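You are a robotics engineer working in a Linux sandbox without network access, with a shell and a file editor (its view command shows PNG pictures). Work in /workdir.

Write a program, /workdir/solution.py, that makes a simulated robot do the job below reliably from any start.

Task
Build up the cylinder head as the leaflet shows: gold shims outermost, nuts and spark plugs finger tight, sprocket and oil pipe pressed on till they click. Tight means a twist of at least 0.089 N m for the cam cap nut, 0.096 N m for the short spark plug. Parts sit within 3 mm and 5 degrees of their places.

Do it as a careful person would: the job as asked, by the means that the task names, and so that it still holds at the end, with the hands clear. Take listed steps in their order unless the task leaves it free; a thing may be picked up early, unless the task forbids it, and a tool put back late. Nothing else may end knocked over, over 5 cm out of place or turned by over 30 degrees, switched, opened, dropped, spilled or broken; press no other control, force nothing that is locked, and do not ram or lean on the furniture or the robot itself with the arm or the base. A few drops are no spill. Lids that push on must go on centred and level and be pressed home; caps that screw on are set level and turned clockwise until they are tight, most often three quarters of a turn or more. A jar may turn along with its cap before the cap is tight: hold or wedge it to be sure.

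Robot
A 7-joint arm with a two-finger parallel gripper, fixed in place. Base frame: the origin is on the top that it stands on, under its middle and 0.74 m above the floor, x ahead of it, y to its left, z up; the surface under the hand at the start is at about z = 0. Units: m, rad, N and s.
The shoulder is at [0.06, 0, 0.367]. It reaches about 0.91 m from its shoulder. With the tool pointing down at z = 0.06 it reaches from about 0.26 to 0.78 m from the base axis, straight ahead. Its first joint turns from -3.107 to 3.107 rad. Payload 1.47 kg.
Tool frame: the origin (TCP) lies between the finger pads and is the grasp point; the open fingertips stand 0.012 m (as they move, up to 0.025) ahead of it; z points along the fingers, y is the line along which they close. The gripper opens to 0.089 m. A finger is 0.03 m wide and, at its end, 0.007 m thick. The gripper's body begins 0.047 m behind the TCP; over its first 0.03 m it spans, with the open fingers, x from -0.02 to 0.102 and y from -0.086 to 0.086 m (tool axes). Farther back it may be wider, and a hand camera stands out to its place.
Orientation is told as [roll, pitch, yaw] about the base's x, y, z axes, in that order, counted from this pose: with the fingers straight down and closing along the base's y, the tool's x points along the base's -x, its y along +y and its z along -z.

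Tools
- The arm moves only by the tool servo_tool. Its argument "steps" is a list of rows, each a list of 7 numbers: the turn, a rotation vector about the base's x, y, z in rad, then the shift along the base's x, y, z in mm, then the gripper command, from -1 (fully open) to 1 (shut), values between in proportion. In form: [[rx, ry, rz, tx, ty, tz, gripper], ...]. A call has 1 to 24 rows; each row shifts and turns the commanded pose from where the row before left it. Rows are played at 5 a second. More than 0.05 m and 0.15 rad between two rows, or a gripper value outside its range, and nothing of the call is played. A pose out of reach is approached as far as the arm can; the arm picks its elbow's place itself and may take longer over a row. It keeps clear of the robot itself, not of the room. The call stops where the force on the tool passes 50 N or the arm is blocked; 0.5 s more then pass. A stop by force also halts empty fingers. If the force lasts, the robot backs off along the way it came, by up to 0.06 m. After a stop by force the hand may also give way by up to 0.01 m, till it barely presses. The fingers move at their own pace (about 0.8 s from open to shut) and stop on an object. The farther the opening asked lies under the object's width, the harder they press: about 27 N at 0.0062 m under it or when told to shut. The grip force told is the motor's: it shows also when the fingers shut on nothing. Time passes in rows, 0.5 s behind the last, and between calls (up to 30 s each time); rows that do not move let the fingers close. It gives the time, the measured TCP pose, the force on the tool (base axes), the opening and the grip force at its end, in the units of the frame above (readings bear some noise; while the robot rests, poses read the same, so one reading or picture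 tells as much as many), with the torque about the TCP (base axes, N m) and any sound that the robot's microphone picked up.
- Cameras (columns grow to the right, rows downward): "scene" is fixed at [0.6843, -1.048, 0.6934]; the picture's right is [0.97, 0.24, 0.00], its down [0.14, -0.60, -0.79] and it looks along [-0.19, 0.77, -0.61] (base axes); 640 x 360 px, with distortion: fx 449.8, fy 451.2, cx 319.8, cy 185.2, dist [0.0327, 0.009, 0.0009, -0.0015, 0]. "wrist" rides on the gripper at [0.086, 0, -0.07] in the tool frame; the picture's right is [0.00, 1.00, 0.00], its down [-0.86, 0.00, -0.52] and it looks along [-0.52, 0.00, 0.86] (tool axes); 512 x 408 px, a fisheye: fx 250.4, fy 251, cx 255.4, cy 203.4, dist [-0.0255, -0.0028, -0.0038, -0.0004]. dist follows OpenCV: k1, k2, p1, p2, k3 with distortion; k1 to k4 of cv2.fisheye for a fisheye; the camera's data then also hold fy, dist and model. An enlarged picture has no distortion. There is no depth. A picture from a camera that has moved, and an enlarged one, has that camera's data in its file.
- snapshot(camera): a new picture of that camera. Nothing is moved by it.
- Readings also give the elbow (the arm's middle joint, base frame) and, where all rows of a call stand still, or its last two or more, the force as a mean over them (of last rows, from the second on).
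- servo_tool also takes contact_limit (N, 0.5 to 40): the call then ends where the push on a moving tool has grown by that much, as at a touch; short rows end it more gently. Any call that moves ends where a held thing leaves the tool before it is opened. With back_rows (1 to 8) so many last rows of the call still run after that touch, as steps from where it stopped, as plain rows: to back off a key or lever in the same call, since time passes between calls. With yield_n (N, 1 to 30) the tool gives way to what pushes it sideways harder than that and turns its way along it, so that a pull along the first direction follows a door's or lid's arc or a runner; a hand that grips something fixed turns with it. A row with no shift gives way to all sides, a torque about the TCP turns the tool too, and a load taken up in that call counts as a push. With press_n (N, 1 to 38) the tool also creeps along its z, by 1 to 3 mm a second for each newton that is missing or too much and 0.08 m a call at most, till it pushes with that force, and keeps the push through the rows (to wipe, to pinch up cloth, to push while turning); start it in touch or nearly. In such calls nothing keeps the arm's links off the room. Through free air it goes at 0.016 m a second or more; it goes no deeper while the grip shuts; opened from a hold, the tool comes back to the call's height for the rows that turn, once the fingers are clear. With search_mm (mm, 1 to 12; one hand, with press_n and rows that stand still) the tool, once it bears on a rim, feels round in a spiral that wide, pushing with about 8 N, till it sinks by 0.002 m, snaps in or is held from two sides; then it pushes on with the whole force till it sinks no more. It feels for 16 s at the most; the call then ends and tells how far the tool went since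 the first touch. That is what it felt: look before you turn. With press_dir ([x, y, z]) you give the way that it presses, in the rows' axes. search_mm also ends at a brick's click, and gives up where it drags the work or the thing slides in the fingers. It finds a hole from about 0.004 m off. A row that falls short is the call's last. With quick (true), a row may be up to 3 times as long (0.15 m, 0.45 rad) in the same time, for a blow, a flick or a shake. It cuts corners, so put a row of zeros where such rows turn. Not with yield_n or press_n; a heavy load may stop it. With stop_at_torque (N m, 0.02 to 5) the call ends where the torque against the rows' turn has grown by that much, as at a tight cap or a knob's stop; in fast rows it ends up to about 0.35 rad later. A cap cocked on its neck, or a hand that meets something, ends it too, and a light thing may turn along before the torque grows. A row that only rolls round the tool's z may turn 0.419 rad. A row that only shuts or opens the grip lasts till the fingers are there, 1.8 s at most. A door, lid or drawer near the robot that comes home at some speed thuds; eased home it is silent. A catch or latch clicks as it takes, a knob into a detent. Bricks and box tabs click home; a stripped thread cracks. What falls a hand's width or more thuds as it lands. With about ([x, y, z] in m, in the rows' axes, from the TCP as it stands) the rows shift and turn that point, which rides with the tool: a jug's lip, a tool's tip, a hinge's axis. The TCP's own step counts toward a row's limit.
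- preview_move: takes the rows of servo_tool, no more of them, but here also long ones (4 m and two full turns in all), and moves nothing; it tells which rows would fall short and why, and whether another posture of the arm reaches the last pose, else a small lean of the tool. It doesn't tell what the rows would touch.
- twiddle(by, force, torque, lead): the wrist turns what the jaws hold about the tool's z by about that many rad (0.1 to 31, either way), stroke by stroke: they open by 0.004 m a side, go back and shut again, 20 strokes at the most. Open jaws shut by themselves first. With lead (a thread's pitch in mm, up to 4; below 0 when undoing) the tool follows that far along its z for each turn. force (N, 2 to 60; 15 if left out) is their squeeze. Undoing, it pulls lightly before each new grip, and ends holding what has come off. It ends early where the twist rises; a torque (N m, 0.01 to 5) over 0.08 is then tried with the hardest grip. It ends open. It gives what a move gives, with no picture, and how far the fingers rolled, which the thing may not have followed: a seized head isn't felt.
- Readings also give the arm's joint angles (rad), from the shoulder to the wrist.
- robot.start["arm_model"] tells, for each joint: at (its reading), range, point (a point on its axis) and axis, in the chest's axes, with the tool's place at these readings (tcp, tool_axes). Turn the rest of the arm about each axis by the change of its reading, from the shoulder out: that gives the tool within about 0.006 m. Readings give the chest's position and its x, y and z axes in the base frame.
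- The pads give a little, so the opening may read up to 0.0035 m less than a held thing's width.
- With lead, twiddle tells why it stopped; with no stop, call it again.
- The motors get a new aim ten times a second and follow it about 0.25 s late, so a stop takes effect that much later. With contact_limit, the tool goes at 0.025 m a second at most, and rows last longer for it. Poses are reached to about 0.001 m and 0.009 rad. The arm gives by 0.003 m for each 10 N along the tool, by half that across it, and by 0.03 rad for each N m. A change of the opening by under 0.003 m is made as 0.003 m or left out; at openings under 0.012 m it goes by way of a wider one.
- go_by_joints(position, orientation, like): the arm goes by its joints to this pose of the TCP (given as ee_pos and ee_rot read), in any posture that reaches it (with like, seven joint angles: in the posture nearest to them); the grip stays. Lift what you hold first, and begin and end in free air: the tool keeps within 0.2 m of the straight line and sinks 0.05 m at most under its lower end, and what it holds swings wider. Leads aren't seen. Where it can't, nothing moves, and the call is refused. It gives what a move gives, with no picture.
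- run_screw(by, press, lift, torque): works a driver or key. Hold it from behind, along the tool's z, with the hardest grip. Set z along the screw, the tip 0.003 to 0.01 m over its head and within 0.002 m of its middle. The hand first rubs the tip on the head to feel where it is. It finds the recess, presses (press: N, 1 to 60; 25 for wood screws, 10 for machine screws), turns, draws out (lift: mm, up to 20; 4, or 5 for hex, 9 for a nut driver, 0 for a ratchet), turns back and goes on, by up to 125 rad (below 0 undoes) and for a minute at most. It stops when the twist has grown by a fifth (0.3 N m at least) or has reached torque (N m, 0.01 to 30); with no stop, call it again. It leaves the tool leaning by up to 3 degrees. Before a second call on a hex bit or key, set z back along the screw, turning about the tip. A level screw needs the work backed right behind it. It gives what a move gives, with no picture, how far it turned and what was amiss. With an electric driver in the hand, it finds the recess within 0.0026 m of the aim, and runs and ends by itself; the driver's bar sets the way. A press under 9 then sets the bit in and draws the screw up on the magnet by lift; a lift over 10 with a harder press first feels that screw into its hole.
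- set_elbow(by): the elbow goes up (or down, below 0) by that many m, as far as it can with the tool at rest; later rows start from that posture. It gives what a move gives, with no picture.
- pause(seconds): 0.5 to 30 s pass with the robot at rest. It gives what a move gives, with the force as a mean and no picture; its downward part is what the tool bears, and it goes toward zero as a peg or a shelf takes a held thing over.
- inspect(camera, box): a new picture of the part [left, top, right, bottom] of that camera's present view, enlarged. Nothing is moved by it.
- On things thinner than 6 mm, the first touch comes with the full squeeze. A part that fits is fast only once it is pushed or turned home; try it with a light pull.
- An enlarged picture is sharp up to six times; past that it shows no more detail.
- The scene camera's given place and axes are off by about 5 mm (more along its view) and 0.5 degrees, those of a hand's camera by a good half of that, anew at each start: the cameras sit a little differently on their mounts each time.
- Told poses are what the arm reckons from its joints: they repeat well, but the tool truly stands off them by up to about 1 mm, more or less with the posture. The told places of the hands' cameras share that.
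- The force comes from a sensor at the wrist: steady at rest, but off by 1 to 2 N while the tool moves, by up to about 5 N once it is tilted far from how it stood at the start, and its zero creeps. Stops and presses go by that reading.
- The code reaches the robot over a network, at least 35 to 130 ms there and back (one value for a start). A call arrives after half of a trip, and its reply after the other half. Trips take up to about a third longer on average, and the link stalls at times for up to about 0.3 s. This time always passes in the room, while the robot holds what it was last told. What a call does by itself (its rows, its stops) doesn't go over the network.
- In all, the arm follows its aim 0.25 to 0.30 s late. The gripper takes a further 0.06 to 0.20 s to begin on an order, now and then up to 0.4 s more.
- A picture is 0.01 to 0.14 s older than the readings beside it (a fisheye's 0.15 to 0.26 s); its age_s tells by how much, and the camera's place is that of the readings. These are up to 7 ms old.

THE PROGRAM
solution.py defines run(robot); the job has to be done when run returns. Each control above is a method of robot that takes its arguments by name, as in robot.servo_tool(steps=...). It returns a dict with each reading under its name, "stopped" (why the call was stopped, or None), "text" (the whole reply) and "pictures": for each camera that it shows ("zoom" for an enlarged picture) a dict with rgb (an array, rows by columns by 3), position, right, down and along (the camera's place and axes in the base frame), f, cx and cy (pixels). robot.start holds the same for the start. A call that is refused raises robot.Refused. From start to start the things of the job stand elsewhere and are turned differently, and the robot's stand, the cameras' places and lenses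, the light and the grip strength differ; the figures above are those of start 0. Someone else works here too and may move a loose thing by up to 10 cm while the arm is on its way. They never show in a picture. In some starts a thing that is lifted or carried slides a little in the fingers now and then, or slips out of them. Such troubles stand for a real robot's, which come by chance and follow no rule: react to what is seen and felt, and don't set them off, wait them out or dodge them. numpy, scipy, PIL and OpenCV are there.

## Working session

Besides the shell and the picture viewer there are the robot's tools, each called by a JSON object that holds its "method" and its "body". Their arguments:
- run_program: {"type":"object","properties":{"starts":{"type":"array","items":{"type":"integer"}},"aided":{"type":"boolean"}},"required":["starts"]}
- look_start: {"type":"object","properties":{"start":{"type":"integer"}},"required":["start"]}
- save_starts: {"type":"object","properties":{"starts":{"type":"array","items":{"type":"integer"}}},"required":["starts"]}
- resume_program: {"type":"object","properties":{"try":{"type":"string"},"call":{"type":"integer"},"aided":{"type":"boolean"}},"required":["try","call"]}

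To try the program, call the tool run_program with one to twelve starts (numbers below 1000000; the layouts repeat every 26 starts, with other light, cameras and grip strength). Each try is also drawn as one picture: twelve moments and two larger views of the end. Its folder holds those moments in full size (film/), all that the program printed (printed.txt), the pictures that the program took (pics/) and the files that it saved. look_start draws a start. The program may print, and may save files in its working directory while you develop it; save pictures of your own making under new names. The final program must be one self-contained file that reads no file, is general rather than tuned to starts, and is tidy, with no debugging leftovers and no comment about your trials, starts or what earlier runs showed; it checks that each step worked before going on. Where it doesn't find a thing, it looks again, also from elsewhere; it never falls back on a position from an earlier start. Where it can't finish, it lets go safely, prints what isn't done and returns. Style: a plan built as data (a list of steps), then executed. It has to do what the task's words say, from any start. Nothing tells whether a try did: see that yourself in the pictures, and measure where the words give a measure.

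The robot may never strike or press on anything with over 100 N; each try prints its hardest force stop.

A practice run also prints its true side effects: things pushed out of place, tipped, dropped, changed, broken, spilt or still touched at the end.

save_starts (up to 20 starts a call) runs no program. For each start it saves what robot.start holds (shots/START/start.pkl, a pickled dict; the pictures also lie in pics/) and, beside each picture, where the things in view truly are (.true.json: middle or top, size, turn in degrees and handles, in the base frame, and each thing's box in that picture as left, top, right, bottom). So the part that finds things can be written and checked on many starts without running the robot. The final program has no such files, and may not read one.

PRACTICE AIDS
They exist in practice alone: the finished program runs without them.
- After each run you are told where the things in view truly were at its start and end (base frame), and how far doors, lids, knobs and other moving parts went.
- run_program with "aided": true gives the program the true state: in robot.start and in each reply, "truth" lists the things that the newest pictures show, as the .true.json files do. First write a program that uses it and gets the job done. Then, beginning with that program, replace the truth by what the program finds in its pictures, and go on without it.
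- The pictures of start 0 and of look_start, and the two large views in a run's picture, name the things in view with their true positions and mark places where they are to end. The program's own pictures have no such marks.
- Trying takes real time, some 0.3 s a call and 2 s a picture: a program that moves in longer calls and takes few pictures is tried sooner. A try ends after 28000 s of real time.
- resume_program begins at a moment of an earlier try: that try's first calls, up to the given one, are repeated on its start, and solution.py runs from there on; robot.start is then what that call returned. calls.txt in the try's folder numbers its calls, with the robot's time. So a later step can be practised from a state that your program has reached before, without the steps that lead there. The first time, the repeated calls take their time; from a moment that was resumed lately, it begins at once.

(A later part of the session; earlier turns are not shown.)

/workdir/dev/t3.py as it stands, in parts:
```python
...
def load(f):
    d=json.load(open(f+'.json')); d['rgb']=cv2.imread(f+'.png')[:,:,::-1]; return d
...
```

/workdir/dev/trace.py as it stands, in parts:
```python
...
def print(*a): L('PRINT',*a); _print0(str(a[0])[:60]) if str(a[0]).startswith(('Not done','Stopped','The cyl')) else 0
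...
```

```bash
cd /workdir; cat src/55_scout* src/60_grasp*
```

```text
# ---------------------------------------------------------------- looking around

SEARCH_AREA = (-400, 400), (TABLE_EDGE + 2, 230)
STATIONS = [(0, -90), (160, -90), (320, -90), (320, 135), (160, 135), (0, 135), (-160, 135), (-320, 135), (-320, -90), (-160, -90)]
PLAIN, DOUBTFUL = 0.06, -0.04   # evidence for a part, as a share of its girth
SEEN = 0.45                     # the match at which a thing counts as being where it is expected
HOME = 2.0                      # the gap at which a part counts as seated


class Scout:
    """Finds the kit and keeps the bench's picture of it up to date."""

    def __init__(self, bench):
        self.bench, self.hand = bench, bench.hand
        self.mistaken = []      # parts that were not there when looked at from near

    def find_head(self):
        bench, hand = self.bench, self.hand
        hand.line(shift(z=max(0, 345 - hand.aim[2, 3])) @ hand.aim)
        for bench.head in board_guesses(View(hand.robot.start["pictures"]["scene"])):
            middle = apply(bench.head, (0, -20, DECK))
            above = bench.viewpoint(middle, 400)
            hand.by_joints(above, hand.arm.solve(above))
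            views = [hand.picture(middle, 160)]
            fit = find_head(views[0], bench.head)
            if fit.match > 0.55:
                bench.head = levelled(fit.pose)
                views += [bench.look(apply(bench.head, (0, -20, DECK)), 125, 240, *way) for way in ((1.7, -0.3), (-1.7, 0.1))]
                hand.mounting, bench.head = calibrate(views, bench.head)
                return
        raise DeadEnd("the cylinder head was not found")

    def find_head_again(self):
        bench = self.bench
        fit = find_head(bench.look(apply(bench.head, (0, -20, DECK)), 170, 380), bench.head)
        if fit.match > SEEN and distance(fit.pose, bench.head) > 2.5:
            bench.move_head(levelled(fit.pose))

    def survey(self, side=0.0):
        """Looks over the whole bench for the parts that are missing."""
        bench, views, wide = self.bench, [], []
        for u, v in STATIONS:
            views.append(bench.look(apply(bench.head, (u, v, BOARD_TOP)), 165, 355, side))
            if bench.leaflet is None and v > 0 and abs(u) < 200:
                wide.append(self.hand.picture(apply(bench.head, (u, 270, BOARD_TOP)), 260))
        if wide:
            bench.leaflet = find_leaflet(wide, bench.head)
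            bench.parts = [Part(KINDS[name], bench.head @ T, looks=1) for name, T in HOMES]
            for T in bench.head @ SHIM_POSTS:
                shares = [tint_of(kind, T, views) for kind in SHIMS]
                if max(shares) > 0.3:
                    bench.parts.append(Part(SHIMS[np.argmax(shares)], T, looks=1))
        self.take_stock(views, *SEARCH_AREA, DOUBTFUL)

    def search_near(self, place):
        """Looks for missing parts as far around the place as a thing may be moved."""
        u, v, _ = apply(inv(self.bench.head), place)
        views = [self.bench.look(apply(self.bench.head, (u, v, BOARD_TOP)), 175, 355, side) for side in (-0.7, 0.7)]
        self.take_stock(views, (u - 150, u + 150), (max(v - 150, TABLE_EDGE + 2), v + 150), PLAIN)

    def take_stock(self, views, x, y, least):
        bench = self.bench

        def convinces(kind, fit):
            centre = apply(fit.pose, kind.shape.centre)
            mistakes = sum(part.kind is kind and np.linalg.norm(part.centre - centre) < 10 for part in self.mistaken)
            return fit.evidence > (least + 0.12 * mistakes ** 2) * kind.shape.girth

        wanted = {kind: kind.count - sum(part.kind is kind for part in bench.parts) for kind in KINDS.values() if kind.rests}
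        for kind, fit in find_parts({kind: n for kind, n in wanted.items() if n}, views, bench.head, bench.bodies(), x, y, convinces):
            bench.parts.append(Part(kind, fit.pose))

    def loose_part(self, kind):
        """A part of that kind that has been seen from near: one that gave no trouble, and stands upright if any does."""
        for side in (1.5, -1.5, 0.7, None):
            while loose := [part for part in self.bench.parts if part.kind is kind and not part.fitted]:
                part = min(loose, key=lambda part: part.troubles - 0.9 * abs(part.pose[2, 2]))
                if part.looks or self.examine(part):
                    return part
            if side:
                self.survey(side)
        raise DeadEnd(f"no {kind.name} was found")

    def lose(self, part):
        self.bench.parts.remove(part)
        self.search_near(part.centre)

    def examine(self, part):
        """Sees from two sides how a loose part lies. Tells whether it is there."""
        bench, kind, before = self.bench, part.kind, part.centre
        radius, others = kind.shape.radius + 25, bench.bodies([part])
        views = [bench.look(before, radius, 160 + radius, *way) for way in ((-0.8, -0.5), (0.8, -0.2))]
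        for view in views:
            view.explain(others, bench.head)
        fit = refine(kind.shape, part.pose, views, (4, 3, 2, 1.2, 0.8), (3, 3, 0.3, 0.01, 0.01, 0.05), screens=others)
        if kind.rests:
            fit = max(fit, identify(kind, before, views, bench.head, others, reach=10), key=lambda fit: fit.evidence)
        if fit.evidence < PLAIN * kind.shape.girth or kind.tint and tint_of(kind, fit.pose, views) < 0.1:
            self.mistaken.append(part)
            self.lose(part)
            return False
        part.pose = fit.pose
        if kind.twin is not None:
            self.tell_ends(part, views)
        part.looks = 1 + part.looks * (np.linalg.norm(part.centre - before) < 3)
        return True

    def tell_ends(self, part, views):
        bench, others = self.bench, self.bench.bodies([part])
        vote = right_way_round(part.kind, part.pose, views, others)
        along = wrap(heading_of(part.pose[:, 2]) - bench.arm.outward(part.centre))
        for side, slant in itertools.product([wrap(2 * along) / 2], (-0.7, 0.6)):
            if abs(vote) < 25:
                vote += right_way_round(part.kind, part.pose, [bench.look(part.centre, 30, 180, side, slant)], others)
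        if vote < 0:
            part.pose = part.pose @ part.kind.twin

    def track(self, part):
        """Corrects the pose of the part under the hand. Tells whether it is still there, as far as can be seen."""
        shape = part.kind.shape
        view = self.hand.picture(part.centre, shape.radius + 15)
        fit = refine(shape, part.pose, [view], slack=(3, 3, 0.2, 0.01, 0.01, 0.03), screens=self.bench.bodies([part]))
        if fit.length < 2.5 * shape.radius:
            return True
        if fit.match < SEEN or part.kind.tint and tint_of(part.kind, fit.pose, [view]) < 0.05:
            return False
        part.pose = fit.pose
        return True

    def sight_grip(self):
        """Sees how the part sits in the fingers while it still lies where it was."""
        bench, shape = self.bench, self.bench.held.kind.shape
        view = self.hand.picture(apply(self.hand.tool @ bench.in_hand, shape.centre), shape.radius + 10)
        fit = refine(shape, view.tool @ bench.in_hand, [view], (2, 1.2, 0.8), (1.5, 1.5, 0.2, 0.01, 0.01, 0.01), screens=bench.bodies())
        if fit.match > SEEN:
            bench.in_hand = inv(view.tool) @ fit.pose

    def sight_slip(self, view):
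        """Sees whether the held part has slid or swung between the pads."""
        bench, shape, axes = self.bench, self.bench.held.kind.shape, view.tool[:3, :3]
        T, screens, pinch = view.tool @ bench.in_hand, bench.bodies(), apply(view.tool, (0, 0, 18))
        firm = refine(shape, T, [view], (1.2, 0.8), (0.15, 0.15, 0.15, 0.002, 0.002, 0.002), axes, screens)
        starts = [pose(-drop * retreat_of(view.tool)) @ turned_about(T, pinch, swing * axes[:, 1])
                  for drop, swing in ((0, 0), (3, 0), (7, 0), (0, 0.12), (0, -0.12))]
        slid = max((refine(shape, S, [view], slack=(1, 0.3, 3, 0.004, 0.15, 0.004), axes=axes, screens=screens) for S in starts),
                   key=lambda fit: fit.evidence)
        bench.in_hand = inv(view.tool) @ (slid if slid.match > max(firm.match + 0.12, SEEN) else firm).pose

    def sight_head(self, view):
        """The head frame as this picture shows it."""
        bench = self.bench
        screens = [(part.kind.shape, part.pose) for part in bench.parts if part.fitted and part is not bench.held]
        screens += [(bench.held.kind.shape, view.tool @ bench.in_hand)] if bench.held else []
        return refine(HEAD, bench.head, [view], (4, 3, 2, 1.2, 0.8), (3, 3, 0.3, 0.002, 0.002, 0.005), screens=screens)

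    def sight_seat(self, step):
        """The head frame and the held part's pose, both from one picture."""
        bench, shape = self.bench, step.kind.shape
        view = self.hand.picture(apply(step.pose_at(bench.head, step.engage), shape.centre), max(65, shape.radius + 20))
        self.sight_slip(view)
        fit = self.sight_head(view)
        if fit.match < 0.35:
            raise Setback("the head is not where it was")
        if distance(fit.pose, bench.head) > 2.5:
            bench.move_head(levelled(fit.pose))
        return fit.pose, view.tool @ bench.in_hand

    def gauge(self, step):
        """Sees how far the part that was let go is from its seat."""
        bench, part, shape = self.bench, step.part, step.kind.shape
        radius, others, views = max(50, shape.radius + 15), bench.bodies([part]), []
        gaps = np.linspace(0, max(step.gap_of(bench.head, part.pose)[0], step.thread, 3), 3)
        axes = turn(align(EZ, step.out(bench.head)))[:3, :3]
        for way in (None, (1.3, -0.5), (-1.3, -0.5)):
            view = bench.look(part.centre, radius, 150 + radius, *way) if way else self.hand.picture(part.centre, radius)
            head = self.sight_head(view)
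            if head.match > 0.35:
                view.camera = bench.head @ inv(head.pose) @ view.camera
            views.append(view)
            starts = [step.pose_at(bench.head, gap) @ rot_z(roll) for gap in gaps for roll in headings(60 if step.thread else 1, 20)]
            fit = max((refine(shape, T, views, (2, 1.2, 0.8), (0.3, 0.3, 3, 0.01, 0.01, 0.01), axes, others) for T in starts),
                      key=lambda fit: fit.evidence)
            seen = fit.match > SEEN and not (part.kind.tint and tint_of(part.kind, fit.pose, views) < 0.05)
            if seen and step.gap_of(bench.head, fit.pose)[0] < HOME + step.thread * (not step.fast):
                break
        if not seen:
            step.part, step.fast = None, False
            self.lose(part)
            raise Setback("it is not on its seat")
        part.pose = fit.pose

# ---------------------------------------------------------------- choosing how to take a part and where to put it

HOVER = 40.0
LEAN_RANGE = np.radians((-36, 63))
# Room beside each pad, distance of the hand from other things, and the dislike of having no more than that.
ROOMS = ((2.0, -4.0, 3.0), (2.5, 0.3, 1.0), (4.0, 1.2, 0.25), (5.0, 3.0, 0.0))
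SET_DOWN_COST, AWKWARD = 1.2, 2.5


@dataclass(eq=False)
class Hold:
    tool: np.ndarray    # in the part's frame
    width: float
    cost: float

    @property
    def axial(self):
        return self.tool[2, 2] < -0.999 and np.hypot(*self.tool[:2, 3]) < 0.1


@dataclass
class Stance:
    tool: np.ndarray
    opening: float
    cost: float


@dataclass
class Move:
    hold: Hold
    pick: Stance
    put: Stance
    in_hand: np.ndarray     # the part in the tool frame
    to_seat: bool = False

    @property
    def cost(self):
        return self.hold.cost + self.pick.cost + self.put.cost


@lru_cache
def holds_of(kind):
    """Every way of pinching the part in which nothing but the pads touches it."""
    holds = []
    for point, closing, width, dislike in kind.pinches:
        frame = pose(point) @ turn(align(EY, closing) if closing[1] > -1 else PI * EZ)
        boxes = hand_boxes(width + 1.5, width + 1.5)
        for swing, aside, bite in itertools.product(headings(360, 10), (0, -6, 6, -11, 11), kind.bites):
            tool = frame @ rot_y(swing) @ shift(-aside, 0, bite - finger_reach(width))
            if not touches(boxes, apply(inv(tool), kind.shape.skin), 0 * HAND_MARGINS):
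                holds.append(Hold(tool, width, dislike + 0.003 * aside ** 2 + 0.02 * (max(kind.bites) - bite)))
    return holds


def retreat_of(tool):
    """The way out of a pinch: as nearly upward as the pads allow."""
    return unit(EZ - tool[2, 1] * tool[:3, 1])


def hover_of(tool):
    return pose(HOVER * retreat_of(tool)) @ tool


def settled(kind, T, head):
    """How a part that is let go at that pose comes to lie."""
    up = T[:3, :3] @ kind.ups[np.argmax(kind.ups @ T[2, :3])]
    weight = apply(T, kind.shape.balance)
    return shift(*weight[:2], ground(apply(inv(head), weight))) @ resting(kind.shape, turn(align(up, EZ)) @ pose(rotation=T[:3, :3]))


class Planner:
    def __init__(self, bench):
        self.bench, self.arm = bench, bench.arm
        self.shunned = []   # tool poses at which something went wrong

    def ranked(self, tools, extra=0.0):
        """The tool poses that the arm may well reach, the handiest first: (cost, pose)."""
        x, y, z, place = np.moveaxis(tools[:, :3], -1, 0)
        lean, bank = np.arctan2(x[:, 2], -z[:, 2]), np.arcsin(y[:, 2].clip(-1, 1))
        wrist = (place - 200 * z - self.arm.shoulder)[:, :2]
        side = np.abs(wrap(heading_of(y.T) + PI / 2 - heading_of(wrist.T)))
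        stretch = self.arm.stretch(tools)
        cost = extra + lean ** 2 * np.where(lean < 0, 1.6, 0.8) + 5 * bank ** 2 + 0.04 * side ** 2
        cost += 2 * (side - 2.6).clip(0) + 6 * (stretch - 0.92).clip(0)
        for T in self.shunned:
            cost += 0.8 * np.exp(-(((tools - T)[:, :3] / (0.5, 0.5, 0.5, 15)) ** 2).sum((1, 2)))
        valid = ((LEAN_RANGE[0] < lean) & (lean < LEAN_RANGE[1]) & (np.abs(bank) < 0.7) & (side < 3.0)
                 & (stretch < FULL_STRETCH) & (np.linalg.norm(wrist, axis=1) > NEAREST_WRIST))
        return [(cost[k], tools[k]) for k in np.argsort(cost) if valid[k]]

    def room(self, tool, width, cloud, way_in=np.zeros(3)):
        """The best stance at the pose that the hand can get to from above, or from `way_in`, and leave upward."""
        stance = None
        for gap, margin, dislike in ROOMS:
            boxes, up = hand_boxes(width, width + 2 * gap), retreat_of(tool)
            path = [0 * up, 12 * up, 25 * up, HOVER * up, HOVER * up + 40 * EZ] + [way_in, way_in / 2] * int(way_in.any())
            if not all(self.bench.is_clear(pose(offset) @ tool, boxes, cloud, margin, min(margin, 0.3)) for offset in path):
                break
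            stance = Stance(tool, width + 2 * gap, dislike)
        return stance

    def best_stance(self, ranked, part, hold, cloud, limit, way_in=np.zeros(3), suits=None):
        best, screens = None, [(shape, inv(T)) for shape, T in self.bench.bodies([part]) if shape.radius > 100]
        for cost, tool in ranked:
            if cost >= limit:
                break
            stance = self.room(tool, hold.width, cloud, way_in)
            if stance:
                points, eye = apply(tool @ inv(hold.tool), part.kind.shape.core[:8]), apply(hover_of(tool), CAMERA[:3, 3])
                hidden = np.any([shape.hides(apply(S, points), apply(S, eye)) for shape, S in screens], axis=0)
                stance.cost += cost + 1.2 * hidden.mean() * (not way_in.any())
                if (stance.cost < limit and (suits is None or suits(tool @ inv(hold.tool)))
                        and all(self.bench.posture(T, cloud) is not None for T in (tool, hover_of(tool), pose(way_in) @ tool))):
                    best, limit = stance, stance.cost
        return best

    def choose(self, part, holds, puts_for, limit=np.inf, **terms):
        """The cheapest move; `puts_for` ranks the tool poses at which a hold may put the part."""
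        cloud, options, best = self.bench.obstacles([part]), [], None
        for hold in holds:
            picks = self.ranked(part.pose @ part.kind.symmetries @ hold.tool)
            puts = picks and puts_for(hold)
            if puts:
                options.append((hold.cost + picks[0][0] + puts[0][0], hold, picks, puts))
        for least, hold, picks, puts in sorted(options, key=lambda option: option[0]):
            if least >= limit:
                break
            pick = self.best_stance(picks, part, hold, cloud, limit - hold.cost - puts[0][0])
            put = pick and self.best_stance(puts, part, hold, cloud, limit - hold.cost - pick.cost, **terms)
            if put:
                best = Move(hold, pick, put, inv(pick.tool) @ part.pose)
                limit = best.cost
        return best

    def move_for(self, part, step):
        """Straight to the seat where that is handy, else first to a better place or attitude on the bench."""
        direct = self.to_seat(part, step)
        if part.fitted or direct and direct.cost < AWKWARD + part.troubles:
            return direct
        return self.to_bench(part, step, direct.cost if direct else np.inf) or direct

    def to_seat(self, part, step):
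        bench, holds = self.bench, holds_of(part.kind)
        if step.thread and (part.fitted or not step.stands):
            cloud, home = bench.obstacles([part]), step.pose_at(bench.head, 0)
            holds = [hold for hold in holds if hold.axial and all(
                bench.is_clear(T, hand_boxes(hold.width, hold.width + 8), cloud, -1, 0) for T in home @ rolls(12) @ hold.tool)]
        seats = step.pose_at(bench.head, step.thread + step.play - 1.5) @ rolls(ROUND if step.thread else step.kind.spins)
        move = self.choose(part, holds, lambda hold: self.ranked(seats @ hold.tool), way_in=step.out(bench.head) * step.standoff)
        return move and replace(move, to_seat=True)

    def to_bench(self, part, step, limit=np.inf):
        """A move that sets the part down on a free spot, as nearly in its final attitude as may be."""
        if not part.kind.rests:
            return None
        spots, top, cloud = self.free_spots(part), step.seat[2, :3], self.bench.obstacles([part])

        def can_be_raised(T):
            """A part that is left lying must be open to a hand that leans over its top end."""
            T = settled(part.kind, T, self.bench.head)
            if abs(T[2, :3] @ top) > 0.5:
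                return True
            probe = pose(apply(T, part.kind.shape.centre)) @ downward(heading_of(T[:3, :3] @ top), -0.5) @ shift(z=-25)
            handy = self.ranked(probe[None])
            return bool(handy and handy[0][0] < 0.8 and self.room(probe, 30, cloud) and self.bench.posture(probe, cloud) is not None)

        return self.choose(part, holds_of(part.kind), lambda hold: self.bench_puts(part, hold, spots, top), limit, suits=can_be_raised)

    def put_away(self, part, hold, step):
        """Where a part that is in the hand may be set down."""
        puts = self.bench_puts(part, hold, self.free_spots(part), step.seat[2, :3]) if part.kind.rests else []
        return self.best_stance(puts, part, hold, self.bench.obstacles([part]), np.inf)

    def bench_puts(self, part, hold, spots, top):
        """Ranked tool poses that set the part down. It may be let go leaning by less than would topple it."""
        kind, found = part.kind, []
        frames = np.array([pose(spot) @ roll for spot in spots for roll in rolls(ROUND)]).reshape(-1, 4, 4)
        turns, corners = np.arccos((kind.ups @ top).clip(-1, 1)), corners_of(hand_boxes(hold.width, hold.width + 8))
        for (x, y, z), still_to_turn in zip(kind.ups @ hold.tool[:3, :3], turns - turns.min()):
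            lean = np.arctan2(x, -z)
            for left in np.radians((0, 10, 20, 28)) if abs(y) < 0.05 else ():
                tool = downward(0, lean - np.sign(lean) * left)
                tool = pose(resting(kind.shape, tool @ inv(hold.tool))[:3, 3] - (tool @ inv(hold.tool))[:3, 3]) @ tool
                if left <= abs(lean) and (apply(tool, corners)[:, 2] > np.repeat(HAND_MARGINS, 8) + 1).all():
                    found += self.ranked(frames @ tool, 3 * left ** 2 + 4 * still_to_turn + SET_DOWN_COST)[:60]
        return sorted(found, key=lambda put: put[0])

    def free_spots(self, part):
        """A few places with room all round, well within reach and near the part."""
        bench = self.bench
        local = grid((-420, 421), (-100, 230), 0, 15).reshape(-1, 3)
        local[:, 2] = ground(local)
        around = box((-1, 1), (-1, 1), (0,)) * (part.kind.shape.radius + 12)
        local = local[(ground(local[:, None] + around) == local[:, 2:]).all(1)]
        places, cloud = apply(bench.head, local), bench.obstacles([part])
        room = cKDTree(cloud[cloud[:, 2] > BOARD_TOP + 1, :2]).query(places[:, :2])[0] - part.kind.shape.radius
        reach = np.linalg.norm((places - self.arm.shoulder)[:, :2], axis=1)
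        cost = (np.linalg.norm(places - part.centre, axis=1) / 400 + (60 - room).clip(0) / 20
                + (np.abs(reach - 500) - 120).clip(0) / 50 + (local[:, 2] == 0) * (0.4 + (-40 - local[:, 1]).clip(0) / 50))
        spots = []
        for k in np.argsort(cost):
            if room[k] > 20 and len(spots) < 5 and all(np.linalg.norm(places[k] - spot) > 60 for spot in spots):
                spots.append(places[k])
        return spots
```

```bash
cd /workdir; cat src/70_fitter*; cat dev/trace.py dev/quick.py dev/devlog.py dev/lib.py build.sh dev/sub.py dev/t50.py
```

```text
# ---------------------------------------------------------------- taking, fitting and fastening

TRIES = 12
LEAD, TIGHT = 1.25, 0.13    # the threads' pitch in mm, and the twist to end at in N m


class Fitter:
    def __init__(self, robot):
        self.hand = Hand(robot)
        self.bench = Bench(self.hand)
        self.scout, self.planner = Scout(self.bench), Planner(self.bench)
        self.troubles = (Setback, robot.Refused)
        self.move = None

    def is_done(self, step):
        return (step.part is not None and step.gap_of(self.bench.head, step.part.pose)[0] < HOME
                and (step.fast or not (step.thread or step.clicks)))

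    def carry_out(self, step):
        for _ in range(TRIES):
            try:
                self.recover(step)
                self.work_on(step)
            except self.troubles as trouble:
                print(f"{step}: {trouble}")
            if self.is_done(step) and not self.bench.held:
                return
        raise DeadEnd("too many tries came to nothing")

    def work_on(self, step):
        """Takes a part once, and brings it as near to the end of the step as that grip allows."""
        part = step.part or self.scout.loose_part(step.kind)
        self.move = move = self.planner.move_for(part, step)
        part.troubles += 1
        if move is None:
            raise Setback("there is no way to take it")
        self.pick_up(part)
        if not move.to_seat:
            self.set_down(move.put)
            return
        clicks = self.hand.clicks
        self.insert(step)
        step.part, part.fitted = part, True
        if step.clicks:
            step.fast = self.click(step, clicks)
        if step.thread and move.hold.axial:
            step.fast = self.screw(step)
        self.let_go(move.put.opening)
        self.scout.gauge(step)

    def pick_up(self, part):
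        hand, bench, move = self.hand, self.bench, self.move
        bench.travel(hover_of(move.pick.tool), move.pick.opening)
        if not self.scout.track(part) and part.looks < 2 and not part.fitted:
            self.scout.examine(part)
            raise Setback("it is not as it was")
        tool = part.pose @ inv(move.in_hand)
        if distance(tool, move.pick.tool) > 2.5 and not self.planner.room(tool, move.hold.width, bench.obstacles([part])):
            raise Setback("it has shifted")
        hand.line(hover_of(tool))
        hand.advance(tool, 10, 5)
        reached = (hand.tool[:3, 3] - tool[:3, 3]) @ retreat_of(tool) < 2
        if reached:
            hand.set_opening(0)
        if not reached or not -3.5 < hand.opening - move.hold.width < 2.5:
            self.planner.shunned.append(tool)
            hand.set_opening(move.pick.opening)
            hand.line(hover_of(tool))
            part.looks = 0
            raise Setback("the fingers did not get it" if reached else "the fingers met something")
        offset = apply(inv(hand.tool), tool[:3, 3])
        bench.held, bench.in_hand = part, shift(offset[0], 0, offset[2]) @ move.in_hand
        self.scout.sight_grip()
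        if not part.fitted:
            hand.follow([shift(z=10) @ hand.aim, shift(z=10) @ hover_of(hand.aim)])
            self.check_held()

    def check_held(self):
        if self.hand.opening < self.move.hold.width - 4.5:
            raise Setback("it slipped out of the fingers")

    def set_down(self, stance):
        hand, bench, part = self.hand, self.bench, self.bench.held
        goal = stance.tool @ self.move.in_hand
        bench.travel(hover_of(goal @ inv(bench.in_hand)))
        self.check_held()
        self.scout.sight_slip(hand.picture(apply(hand.tool @ bench.in_hand, part.kind.shape.centre), part.kind.shape.radius + 15))
        tool = goal @ inv(bench.in_hand)
        hand.line(pose(15 * retreat_of(tool)) @ tool)
        hand.advance(shift(z=-2) @ tool, 3, 4)
        self.let_go(stance.opening)
        part.looks = 0
        if part.kind.rests:
            part.pose = settled(part.kind, part.pose, bench.head)

    def let_go(self, opening):
        hand, bench = self.hand, self.bench
        bench.held.pose = hand.tool @ bench.in_hand
        bench.held = None
        if hand.command > 0.99:
            hand.set_opening(opening)
        hand.line(hover_of(hand.aim), rests=1)

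    def insert(self, step):
        """Brings the held part in as far as it goes without being screwed or clicked."""
        hand, bench = self.hand, self.bench
        if step.part and self.push_in(step, bench.head):
            return
        step.part, bench.held.fitted = None, False
        for _ in range(3):
            self.back_out(step)
            T = nearest_to(self.move.put.tool @ bench.in_hand, step.pose_at(bench.head, step.standoff) @ step.kind.symmetries)
            bench.travel(step.correction(self.move.put.tool @ bench.in_hand, T) @ self.move.put.tool)
            if self.push_in(step, self.line_up(step)):
                return
        self.planner.shunned.append(self.move.put.tool)
        raise Setback("it does not go in")

    def line_up(self, step):
        """Brings the held part square before its seat, just short of touching. Gives the head frame as seen from there."""
        for _ in range(4):
            self.check_held()
            head, T = self.scout.sight_seat(step)
            goal = nearest_to(T, step.pose_at(head, step.engage + 3) @ step.kind.symmetries)
            gap, aside = step.gap_of(head, T)
            self.hand.line(step.correction(T, goal) @ self.hand.aim, 15, rests=1)
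            if gap < step.engage + 6 and aside < 0.8:
                break
        return head

    def push_in(self, step, head):
        hand, out, free_force = self.hand, step.out(head), self.hand.force

        def gap():
            return step.gap_of(head, hand.tool @ self.bench.in_hand)[0]

        goal = pose(-out * (max(gap() - step.thread, 0) + 2)) @ hand.aim
        for _ in range(4):
            before = gap()
            hand.line(goal, 3 if step.engage > 10 else 1.5, contact_limit=step.push)
            if gap() < step.thread + step.play or before - gap() < 1:
                break
        if gap() > step.thread + step.play:
            hand.follow([], rests=2, press_n=10, search_mm=3, press_dir=(-out).tolist())
            hand.aim = hand.tool
        hand.ease(free_force)
        self.check_held()
        return gap() < step.thread + step.play

    def back_out(self, step):
        gap, aside = step.gap_of(self.bench.head, self.hand.tool @ self.bench.in_hand)
        if -5 < gap < step.standoff and aside < 12:
            self.hand.line(pose(step.out(self.bench.head) * (step.standoff - gap)) @ self.hand.aim, 10)

    def click(self, step, clicks_before):
        hand, out, free_force = self.hand, step.out(self.bench.head), self.hand.force
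        stiffness = 1.4 + 1.6 * (out @ hand.tool[:3, 2]) ** 2
        for force in (12, 20, 28):
            if hand.clicks == clicks_before:
                hand.line(pose(-out * (force / stiffness + 3)) @ hand.aim, 1.5, contact_limit=force)
                hand.ease(free_force)
        if hand.clicks > clicks_before:
            return True
        pushed = hand.tool
        hand.line(pose(out * 6) @ hand.aim, 0.7, contact_limit=4)
        holds = hand.stopped and distance(hand.tool, pushed) < 1.2
        self.push_in(step, self.bench.head)
        return holds

    def screw(self, step):
        hand = self.hand
        left = step.gap_of(self.bench.head, hand.tool @ self.bench.in_hand)[0] / LEAD * 2 * PI + 12
        while left > 1:
            rolled, tight = hand.twiddle(min(left, 25), TIGHT, LEAD)
            if tight:
                return True
            left -= max(rolled, 5)
        return False

    def recover(self, step):
        """Empties the hand after a try that came to nothing."""
        hand, bench, part = self.hand, self.bench, self.bench.held
        if part is None:
            return
        hand.aim = hand.tool
        if hand.opening < self.move.hold.width - 4.5:
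            self.let_go(20)
            step.part = None
            self.scout.lose(part)
        elif part.fitted:
            self.let_go(self.move.pick.opening)
        else:
            self.back_out(step)
            self.scout.find_head_again()
            put = self.planner.put_away(part, self.move.hold, step) or self.move.pick
            self.set_down(put)

    def withdraw(self, step):
        """Leaves the hand empty and well above the work."""
        try:
            self.recover(step)
        except self.troubles as trouble:
            print(f"{step}: {trouble}")
        self.hand.line(shift(z=max(0, 260 - self.hand.aim[2, 3])) @ self.hand.aim)


def run(robot):
    plan, fitter = build_plan(), Fitter(robot)
    step = plan[0]
    try:
        fitter.scout.find_head()
        fitter.scout.survey()
        for step in plan:
            fitter.carry_out(step)
    except (DeadEnd, *fitter.troubles) as trouble:
        print(f"Stopped: {trouble}.")
    fitter.withdraw(step)
    undone = [str(step) for step in plan if not fitter.is_done(step)]
    print("Not done: " + "; ".join(undone) if undone else "The cylinder head is built up.")

# ---- development tracing (not part of the final program)
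import os as _os, functools as _ft, traceback as _tb
_S=dict(f=None,fits=[],views=[],n=0,t=0.0,truth=[],depth=0,calls=0)
QUICK=globals().get('QUICK',False)
def _H(): return inv(_S['f'].bench.head) if _S['f'] else np.eye(4)
def _p(v): return '('+','.join('%.1f'%x for x in v)+')'
def _at(part): return _p(apply(_H(),part.centre))+'z%.2f'%part.pose[2,2]
def _lean(T): return '%d/%d'%(np.degrees(np.arctan2(T[2,0],-T[2,2])),np.degrees(np.arcsin(T[2,1].clip(-1,1))))
def L(*a): log('%6.1f'%_S['t'],*a)
def _true(part,T=None):
    c=apply(part.pose if T is None else T,part.kind.shape.centre); key=part.kind.name.split()[-1]
    ts=[t for t in _S['truth'] or [] if t['name'].split()[-1]==key]
    if not ts: return ''
    t=min(ts,key=lambda t:np.linalg.norm(np.array(t['centre'])*1000-c))
    return ' TRUE-est%s t%s'%(_p(_H()[:3,:3]@(np.array(t['centre'])*1000-c)),t['tilt'])
_read0=Hand.read
def _read(s,r):
    _read0(s,r); _S['t']=r.get('t',0)
    with open('joints.txt','a') as f: f.write('%.1f %s %s %s\n'%(_S['t'],_p(s.tool[:3,3]),' '.join('%.2f'%q for q in s.joints),r.get('elbow')))
    said=_said(s.text) if _S['f'] else []
    if said: L('   said',said,'at',_p(apply(_H(),s.tool[:3,3])),'F',_p(_H()[:3,:3]@s.force),'w%.1f'%s.opening)
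Hand.read=_read
_refine0=refine
def refine(*a,**k):
    f=_refine0(*a,**k); _S['fits'].append((a[0],f)); return f
_pic0=Hand.picture
def _pic(s,p,r):
    v=_pic0(s,p,r); _S['views'].append(v); _S['n']+=1; v.n=_S['n']; b=_S['f'].bench
    with open('state.pkl','ab') as f: _pickle.dump(dict(n=v.n,told=v.told,focal=v.focal,middle=v.middle,mounting=s.mounting,opening=s.opening,head=b.head,leaflet=b.leaflet,joints=s.joints,tool=s.tool,truth=_S['truth'],
        parts=[(q.kind.name,q.pose,q.fitted,q.looks) for q in b.parts],held=b.parts.index(b.held) if b.held else None,in_hand=b.in_hand),f)
    return v
Hand.picture=_pic
def _draw(label,extra=()):
    b=_S['f'].bench; _os.makedirs('ov',exist_ok=True)
    for v in _S['views']:
        im=(255*(v.rgb[:,:,::-1]/255.)**.8).astype(np.uint8)
        items=list(extra)+([(b.held.kind.shape,v.tool@b.in_hand)] if b.held else [])
        for k,(shape,T) in enumerate(items):
            for q in outline(shape,T,v,[it for it in items if it[0] is not shape])[1]: cv2.circle(im,tuple(np.round(q*8).astype(int)),7,(255,0,255) if shape is HEAD else (0,0,255),-1,cv2.LINE_AA,3)
        cv2.putText(im,'%d %s'%(v.n,label),(4,16),0,.55,(0,255,255),1,cv2.LINE_AA)
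        cv2.imwrite('ov/%03d_%s.jpg'%(v.n,label.split()[0]),im,[1,80])
    _S['views']=[]
def _wrap(cls,name):
    def deco(after):
        orig=getattr(cls,name)
        def w(s,*a,**k):
            i=len(_S['fits']); b=_S['f'].bench; pre=dict(in_hand=b.in_hand,pose=a[0].pose if a and isinstance(a[0],Part) else None,t=_time.time()); r=None
            try: r=orig(s,*a,**k); return r
            finally:
                try: after(s,r,[f for f in _S['fits'][i:]],pre,*a,**k)
                except Exception: log(_tb.format_exc())
        setattr(cls,name,w); return after
    return deco
def _m(fits,head=False): return '/'.join('%.2f'%f.match for sh,f in fits if (sh is HEAD)==head)
def _dh(b,pre):
    c=b.held.kind.shape.centre
    return 'dhand%s %s'%(_p(apply(b.in_hand,c)-apply(pre['in_hand'],c)),_p(np.degrees(rotvec_between(pre['in_hand'],b.in_hand))))
@_wrap(Scout,'find_head')
def _(s,r,fits,pre): L('head',_p(s.bench.head[:3,3]),'%.1f'%np.degrees(heading_of(s.bench.head[:,0])),_m(fits,True)); _S['views']=[]
@_wrap(Scout,'take_stock')
def _(s,r,fits,pre,*a):
    L('stock',' '.join(p.kind.name[:4]+'(%d,%d,%d z%.1f)'%(*apply(_H(),p.centre),p.pose[2,2]) for p in s.bench.parts if not p.fitted and not p.looks),'shims',[p.kind.name[0] for p in s.bench.parts if p.kind in SHIMS],'%.0fs'%(_time.time()-pre['t']))
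    _draw('stock',[(p.kind.shape,p.pose) for p in s.bench.parts])
@_wrap(Scout,'examine')
def _(s,r,fits,pre,part):
    L('examine',part.kind.name,r,_at(part),'moved',_p(part.centre-apply(pre['pose'],part.kind.shape.centre)),'ev',' '.join('%.0f'%f.evidence for sh,f in fits[:13]),'m',_m(fits[:5]),_true(part)); _draw('examine',[(part.kind.shape,part.pose)])
@_wrap(Scout,'track')
def _(s,r,fits,pre,part):
    L('  track',r,_m(fits),'len%.0f'%fits[0][1].length,'moved',_p(_H()[:3,:3]@(apply(fits[0][1].pose,part.kind.shape.centre)-apply(pre['pose'],part.kind.shape.centre))),_true(part)); _draw('track',[(part.kind.shape,fits[0][1].pose)])
@_wrap(Scout,'sight_grip')
def _(s,r,fits,pre):
    b=s.bench; L('  grip w%.1f'%s.hand.opening,_m(fits),_dh(b,pre),_true(b.held,s.hand.tool@b.in_hand)); _draw('grip')
@_wrap(Scout,'sight_seat')
def _(s,r,fits,pre,step):
    b=s.bench; h=fits[-1][1].pose; T=s.hand.tool@b.in_hand if r is None else r[1]; own=[f for f in fits if f[0] is not HEAD]
    slid=max(own[1:],key=lambda f:f[1].evidence)[1]; c=step.kind.shape.centre
    L('  seat %.2f/%.2f'%(own[0][1].match,slid.match),'slid',_p(s.hand.tool[:3,:3].T@(apply(slid.pose,c)-apply(own[0][1].pose,c))),_dh(b,pre),'head',_m(fits,True),_p(apply(_H(),h[:3,3])),'off',_p(apply(inv(h),apply(T,c))-apply(step.seat,c)),_true(b.held,T)); _draw('seat',[(HEAD,h)])
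@_wrap(Scout,'gauge')
def _(s,r,fits,pre,step):
    own=[f for sh,f in fits if sh is step.kind.shape]
    L('  gauge views',len(_S['views']),'best %.2f'%max(f.match for f in own),'head',_m(fits,True),*(('gap %.1f aside %.1f'%step.gap_of(s.bench.head,step.part.pose),_true(step.part)) if step.part else ('LOST',))); _draw('gauge',[(HEAD,s.bench.head)]+([(step.kind.shape,step.part.pose)] if step.part else []))
@_wrap(Planner,'move_for')
def _(s,m,fits,pre,part,step):
    L('PLAN',step,_at(part),'NONE' if m is None else '%s c%.1f w%d %s o%d > %s o%d at %s'%('seat' if m.to_seat else 'DOWN',m.cost,m.hold.width,_lean(m.pick.tool),m.pick.opening,_lean(m.put.tool),m.put.opening,_p(apply(_H(),m.put.tool[:3,3]))),'%.0fs'%(_time.time()-pre['t']))
@_wrap(Fitter,'push_in')
def _(s,r,fits,pre,step,head): L('  push',r,'gap %.1f aside %.1f'%step.gap_of(head,s.hand.tool@s.bench.in_hand),'F',_p(_H()[:3,:3]@s.hand.force))
@_wrap(Fitter,'click')
def _(s,r,fits,pre,step,n): L('  click',r,'gap %.1f'%step.gap_of(s.bench.head,s.hand.tool@s.bench.in_hand)[0])
@_wrap(Fitter,'set_down')
def _(s,r,fits,pre,st): L('  set down',_m(fits)); _draw('down')
if QUICK:
    def _screw(s,step):
        s.hand.twiddle(2.2,TIGHT,LEAD); return True
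    Fitter.screw=_screw
    _done0=Fitter.is_done; _g0=Scout.gauge
    Fitter.is_done=lambda s,step: bool(step.fast and step.part) if step.thread else _done0(s,step)
    def _g(s,step):
        fast=step.fast; step.fast=step.fast and not step.thread; _g0(s,step); step.fast=fast
    Scout.gauge=_g
_print0=print
def print(*a): L('PRINT',*a); _print0(str(a[0])[:60]) if str(a[0]).startswith(('Not done','Stopped','The cyl')) else 0
_init0=Fitter.__init__
class _Robot:
    def __init__(s,r): s._r=r
    def __getattr__(s,k):
        x=getattr(s._r,k)
        if k not in('inspect',): return x
        def f(**kw):
            r=x(**kw); _S['truth']=r.get('truth'); return r
        return f
def _init(s,robot): _init0(s,_Robot(robot)); _S['f']=s
Fitter.__init__=_init
_run0=run
def run(robot):
    try: _run0(robot)
    except Exception: log(_tb.format_exc()); _print0('DEV CRASH')
    finally: L('END real %.0fs'%(_time.time()-_T0))
QUICK=True

# ---- development logging (not part of the final program)
import pickle as _pickle, time as _time, json as _json
np.set_printoptions(precision=1,suppress=True,linewidth=200)
_LOG=open('log.txt','w'); _T0=_time.time()
def log(*a): _LOG.write(' '.join(map(str,a))+'\n'); _LOG.flush()
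_SKIP=('t','ee_pos','ee_rot','contact_force','ft_torque','opening','joint angles','elbow','chest position','chest axes',"joints allow a turn about the tool's z of",'gripper_force','mean force','stops so far')
def _said(text): return [l.replace("the force on the tool changed by as much as was asked; the commanded pose now lies on the row's line, as far along as the tool got","TOUCH")[:170] for l in text.split('\n') if l.split(':')[0] not in _SKIP and l.strip()]
import glob,sys,pickle
sys.path.insert(0,'/workdir')
from mont import mont
for _f in sorted(glob.glob('/workdir/src/[1-8]*.py')): exec(compile(open(_f).read(),_f,'exec'))
np.set_printoptions(precision=2,suppress=True,linewidth=170)
def over(view,items,s=1,crop=None,gamma=.8,screens=()):
    im=(255*(view.rgb[:,:,::-1]/255.)**gamma).astype(np.uint8); o=np.zeros(2)
    if crop is not None:
        c=view.project(np.array(crop[0])); h=crop[1]*view.scale_at(np.array(crop[0])); o=c-h; s=crop[2]/(2*h)
        im=cv2.warpAffine(im,np.array([[s,0,-o[0]*s],[0,s,-o[1]*s]]),(crop[2],crop[2]),flags=cv2.INTER_CUBIC)
    elif s!=1: im=cv2.warpAffine(im,np.array([[s,0,0],[0,s,0.]]),tuple(int(v) for v in view.size*s),flags=cv2.INTER_CUBIC)
    for k,(shape,T) in enumerate(items):
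        for q in outline(shape,T,view,screens)[1]: cv2.circle(im,tuple(np.round((q-o)*s*8).astype(int)),7,(0,0,255) if k%2==0 else (255,0,255),-1,cv2.LINE_AA,3)
    return im
def show(T): return 'p%s z%s x%s'%(T[:3,3].round(1),T[:3,2].round(2),T[:3,0].round(2))
def survey(s,run='*'):
    d=pickle.load(open(sorted(glob.glob(f'/workdir/runs/{run}_start{s}/survey.pkl'))[-1],'rb'))
    d['views']=[]
    for p in d['pics']:
        p['rgb']=cv2.imdecode(p['rgb'],1); v=View(p,d['mounting']); v.tag=p['tag']; v.tool=v.told@inv(CAMERA); d['views'].append(v)
    return d
import json
def rawview(run,n,mounting=np.eye(4)):
    f=sorted(glob.glob(f'/workdir/runs/{run}/pics/*zoom.png'))[n-1]; p=json.load(open(f[:-3]+'json')); p['rgb']=cv2.imread(f)[:,:,::-1]
    v=View(p,mounting); v.tool=v.told@inv(CAMERA); return v
class FakeHand: pass
_states={}
def replay(run,n):
    """view n of a traced run and the bench as it was then"""
    if run not in _states:
        _states[run]=[]
        with open(f'/workdir/runs/{run}/state.pkl','rb') as f:
            while f.peek(1): _states[run].append(pickle.load(f))
    d=_states[run][n-1]; v=rawview(run,n,d['mounting']); v.told=d['told']; v.camera=v.told@d['mounting']; v.tool=v.told@inv(CAMERA); v.focal,v.middle=d['focal'],d['middle']
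    v.fingers=[(fingers_shape(round(d['opening'])),v.tool)]; v.truth=d['truth']
    h=FakeHand(); h.arm=Kinematics(pickle.load(open('/workdir/shots/%d/start.pkl'%(int(run.split('start')[1])%26),'rb'))); h.opening=d['opening']; h.aim=h.tool=d['tool']; h.joints=d['joints']
    b=Bench(h); b.head,b.leaflet=d['head'],d['leaflet']; b.parts=[Part(KINDS[k],T,f,l) for k,T,f,l in d['parts']]
    b.held=None if d['held'] is None else b.parts[d['held']]; b.in_hand=d['in_hand']
    return v,b
#!/bin/sh
# build.sh            -> the final program;  build.sh a.py b.py -> library + those files (development)
if [ $# -eq 0 ]; then cat src/*.py > solution.py; else cat src/*.py "$@" > solution.py; fi
python3 -m py_compile solution.py && wc -l solution.py
def sub(f,a,b,n=1):
    f='/workdir/'+f; s=open(f).read(); assert a in s,(f,a); open(f,'w').write(s.replace(a,b) if n==0 else s.replace(a,b,n))
from lib import *
H=shift(458.4,-270.5)@rot_z(np.radians(89.9)); ims=[]
for ns,uv in (((78,79,80),(-306,138)),((83,84,85),(-204,14))):
  for n in ns:
    v=rawview('020_start0',n); out=[]
    for att in (UPRIGHT,INVERTED):
        T=max((slide(CAP,H@shift(*uv,15)@resting(CAP,rot_z(a)@att),[v],8) for a in headings(180,5)),key=lambda g:g[0])[1]
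        f=refine(CAP,T,[v],slack=(9,9,.3,.003,.003,.3)); out.append('%.2f %.0f'%(f.match,f.evidence))
        if att is UPRIGHT: ims.append(over(v,[(CAP,f.pose)],crop=(apply(f.pose,CAP.centre),38,600),gamma=.6))
    print(n,out)
mont(ims,3,'/workdir/v/a.png')
```

```bash
cd /workdir; ls runs | tail -30; cd dev; python3 t50.py; grep -i "cap" ../runs/020_start0/log.txt | cut -c1-220 | head -20; python3 - <<'E'
import json
for t in json.load(open('/workdir/shots/0/pics/000_scene.true.json')) if False else []: print(t)
E
ls ../shots/0 ../shots/0/pics
```

```text
010_start1
011_start1
012_start1
013_start0
013_start15
013_start24
013_start3
013_start6
013_start8
014_start1
014_start10
014_start11
014_start12
014_start4
014_start5
014_start7
014_start9
015_start1
016_start1
017_start13
017_start18
017_start20
017_start34
018_start4
019_start0
019_start13
019_start3
019_start8
020_start0
020_start13
78 ['0.53 30', '0.58 42']
79 ['0.65 47', '0.77 62']
80 ['0.49 19', '0.57 39']
83 ['0.65 58', '0.84 103']
84 ['0.58 39', '0.58 41']
85 ['0.67 59', '0.76 80']
  37.9 stock cap(-204,12,24 z1.0) cap(-307,136,24 z1.0) tapp(-308,-143,12 z1.0) tapp(74,-142,11 z1.0) tapp(-161,57,26 z1.0) nut(-260,8,21 z1.0) plug(200,139,24 z0.1) plug(342,-9,21 z-0.0) nut(-128,-66,21 z1.0) nut(-314,5
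 335.0 examine cap True (-307.2,137.6,24.6)z-1.00 moved (-0.9,-0.2,0.2) ev 106 110 125 68 85 m 0.54/0.56/0.60/0.32/0.38  TRUE-est(1.6,0.6,0.4) t0
 335.0 PLAN cap at (-50, 0) (-307.2,137.6,24.6)z-1.00 DOWN c9.3 w64 -9/0 o74 > 59/0 o74 at (-245.0,133.6,39.9) 3s
 353.0 examine cap True (-307.0,138.1,24.1)z-1.00 moved (-0.5,0.2,-0.5) ev 154 98 142 75 94 m 0.70/0.48/0.65/0.34/0.41  TRUE-est(1.4,0.1,0.9) t0
 353.0 PRINT cap at (-50, 0): it is not as it was
 360.1 examine cap True (-205.1,13.4,24.5)z-1.00 moved (-1.0,-0.6,-0.1) ev 159 135 167 89 137 m 0.62/0.55/0.67/0.39/0.53  TRUE-est(1.6,0.8,0.5) t0
 360.1 PLAN cap at (-50, 0) (-205.1,13.4,24.5)z-1.00 DOWN c9.5 w64 60/0 o72 > -10/0 o74 at (428.8,71.2,25.6) 3s
 385.6 PLAN cap at (-50, 0) (-307.0,138.1,24.1)z-1.00 DOWN c9.3 w64 -9/0 o74 > 59/0 o74 at (-245.0,133.6,39.9) 2s
 392.5 PRINT cap at (-50, 0): stopped on the way
 400.0 examine cap True (420.7,79.0,8.9)z0.00 moved (1.5,2.4,-0.1) ev 53 95 65 29 23 m 0.36/0.44/0.40/0.28/0.31  TRUE-est(0.8,1.7,0.1) t90
 400.0 PLAN cap at (-50, 0) (420.7,79.0,8.9)z0.00 DOWN c2.7 w64 -9/0 o74 > 60/0 o74 at (420.0,-89.3,25.8) 1s
 413.8 examine cap None (420.7,79.0,8.9)z0.00 moved (0.0,0.0,0.0) ev -215 -197 -201 -204 -180 m 0.04/0.06/0.05/0.01/0.03  TRUE-est(42.8,-43.2,0.1) t90
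 413.8 PRINT cap at (-50, 0): stopped on the way
 413.8 PLAN cap at (-50, 0) (-307.0,138.1,24.1)z-1.00 DOWN c9.3 w64 -9/0 o74 > 59/0 o74 at (-245.0,133.6,39.9) 2s
 417.2 PRINT cap at (-50, 0): stopped on the way
 417.2 PLAN cap at (-50, 0) (-307.0,138.1,24.1)z-1.00 DOWN c9.3 w64 -9/0 o74 > 59/0 o74 at (-245.0,133.6,39.9) 2s
 420.2 PRINT cap at (-50, 0): stopped on the way
 420.2 PLAN cap at (-50, 0) (-307.0,138.1,24.1)z-1.00 DOWN c9.3 w64 -9/0 o74 > 59/0 o74 at (-245.0,133.6,39.9) 2s
 423.2 PRINT cap at (-50, 0): stopped on the way
 423.2 PLAN cap at (-50, 0) (-307.0,138.1,24.1)z-1.00 DOWN c9.3 w64 -9/0 o74 > 59/0 o74 at (-245.0,133.6,39.9) 2s
../shots/0:
pics
start.pkl

../shots/0/pics:
000_scene.json
000_scene.png
000_scene.true.json
000_wrist.json
000_wrist.png
000_wrist.true.json
```

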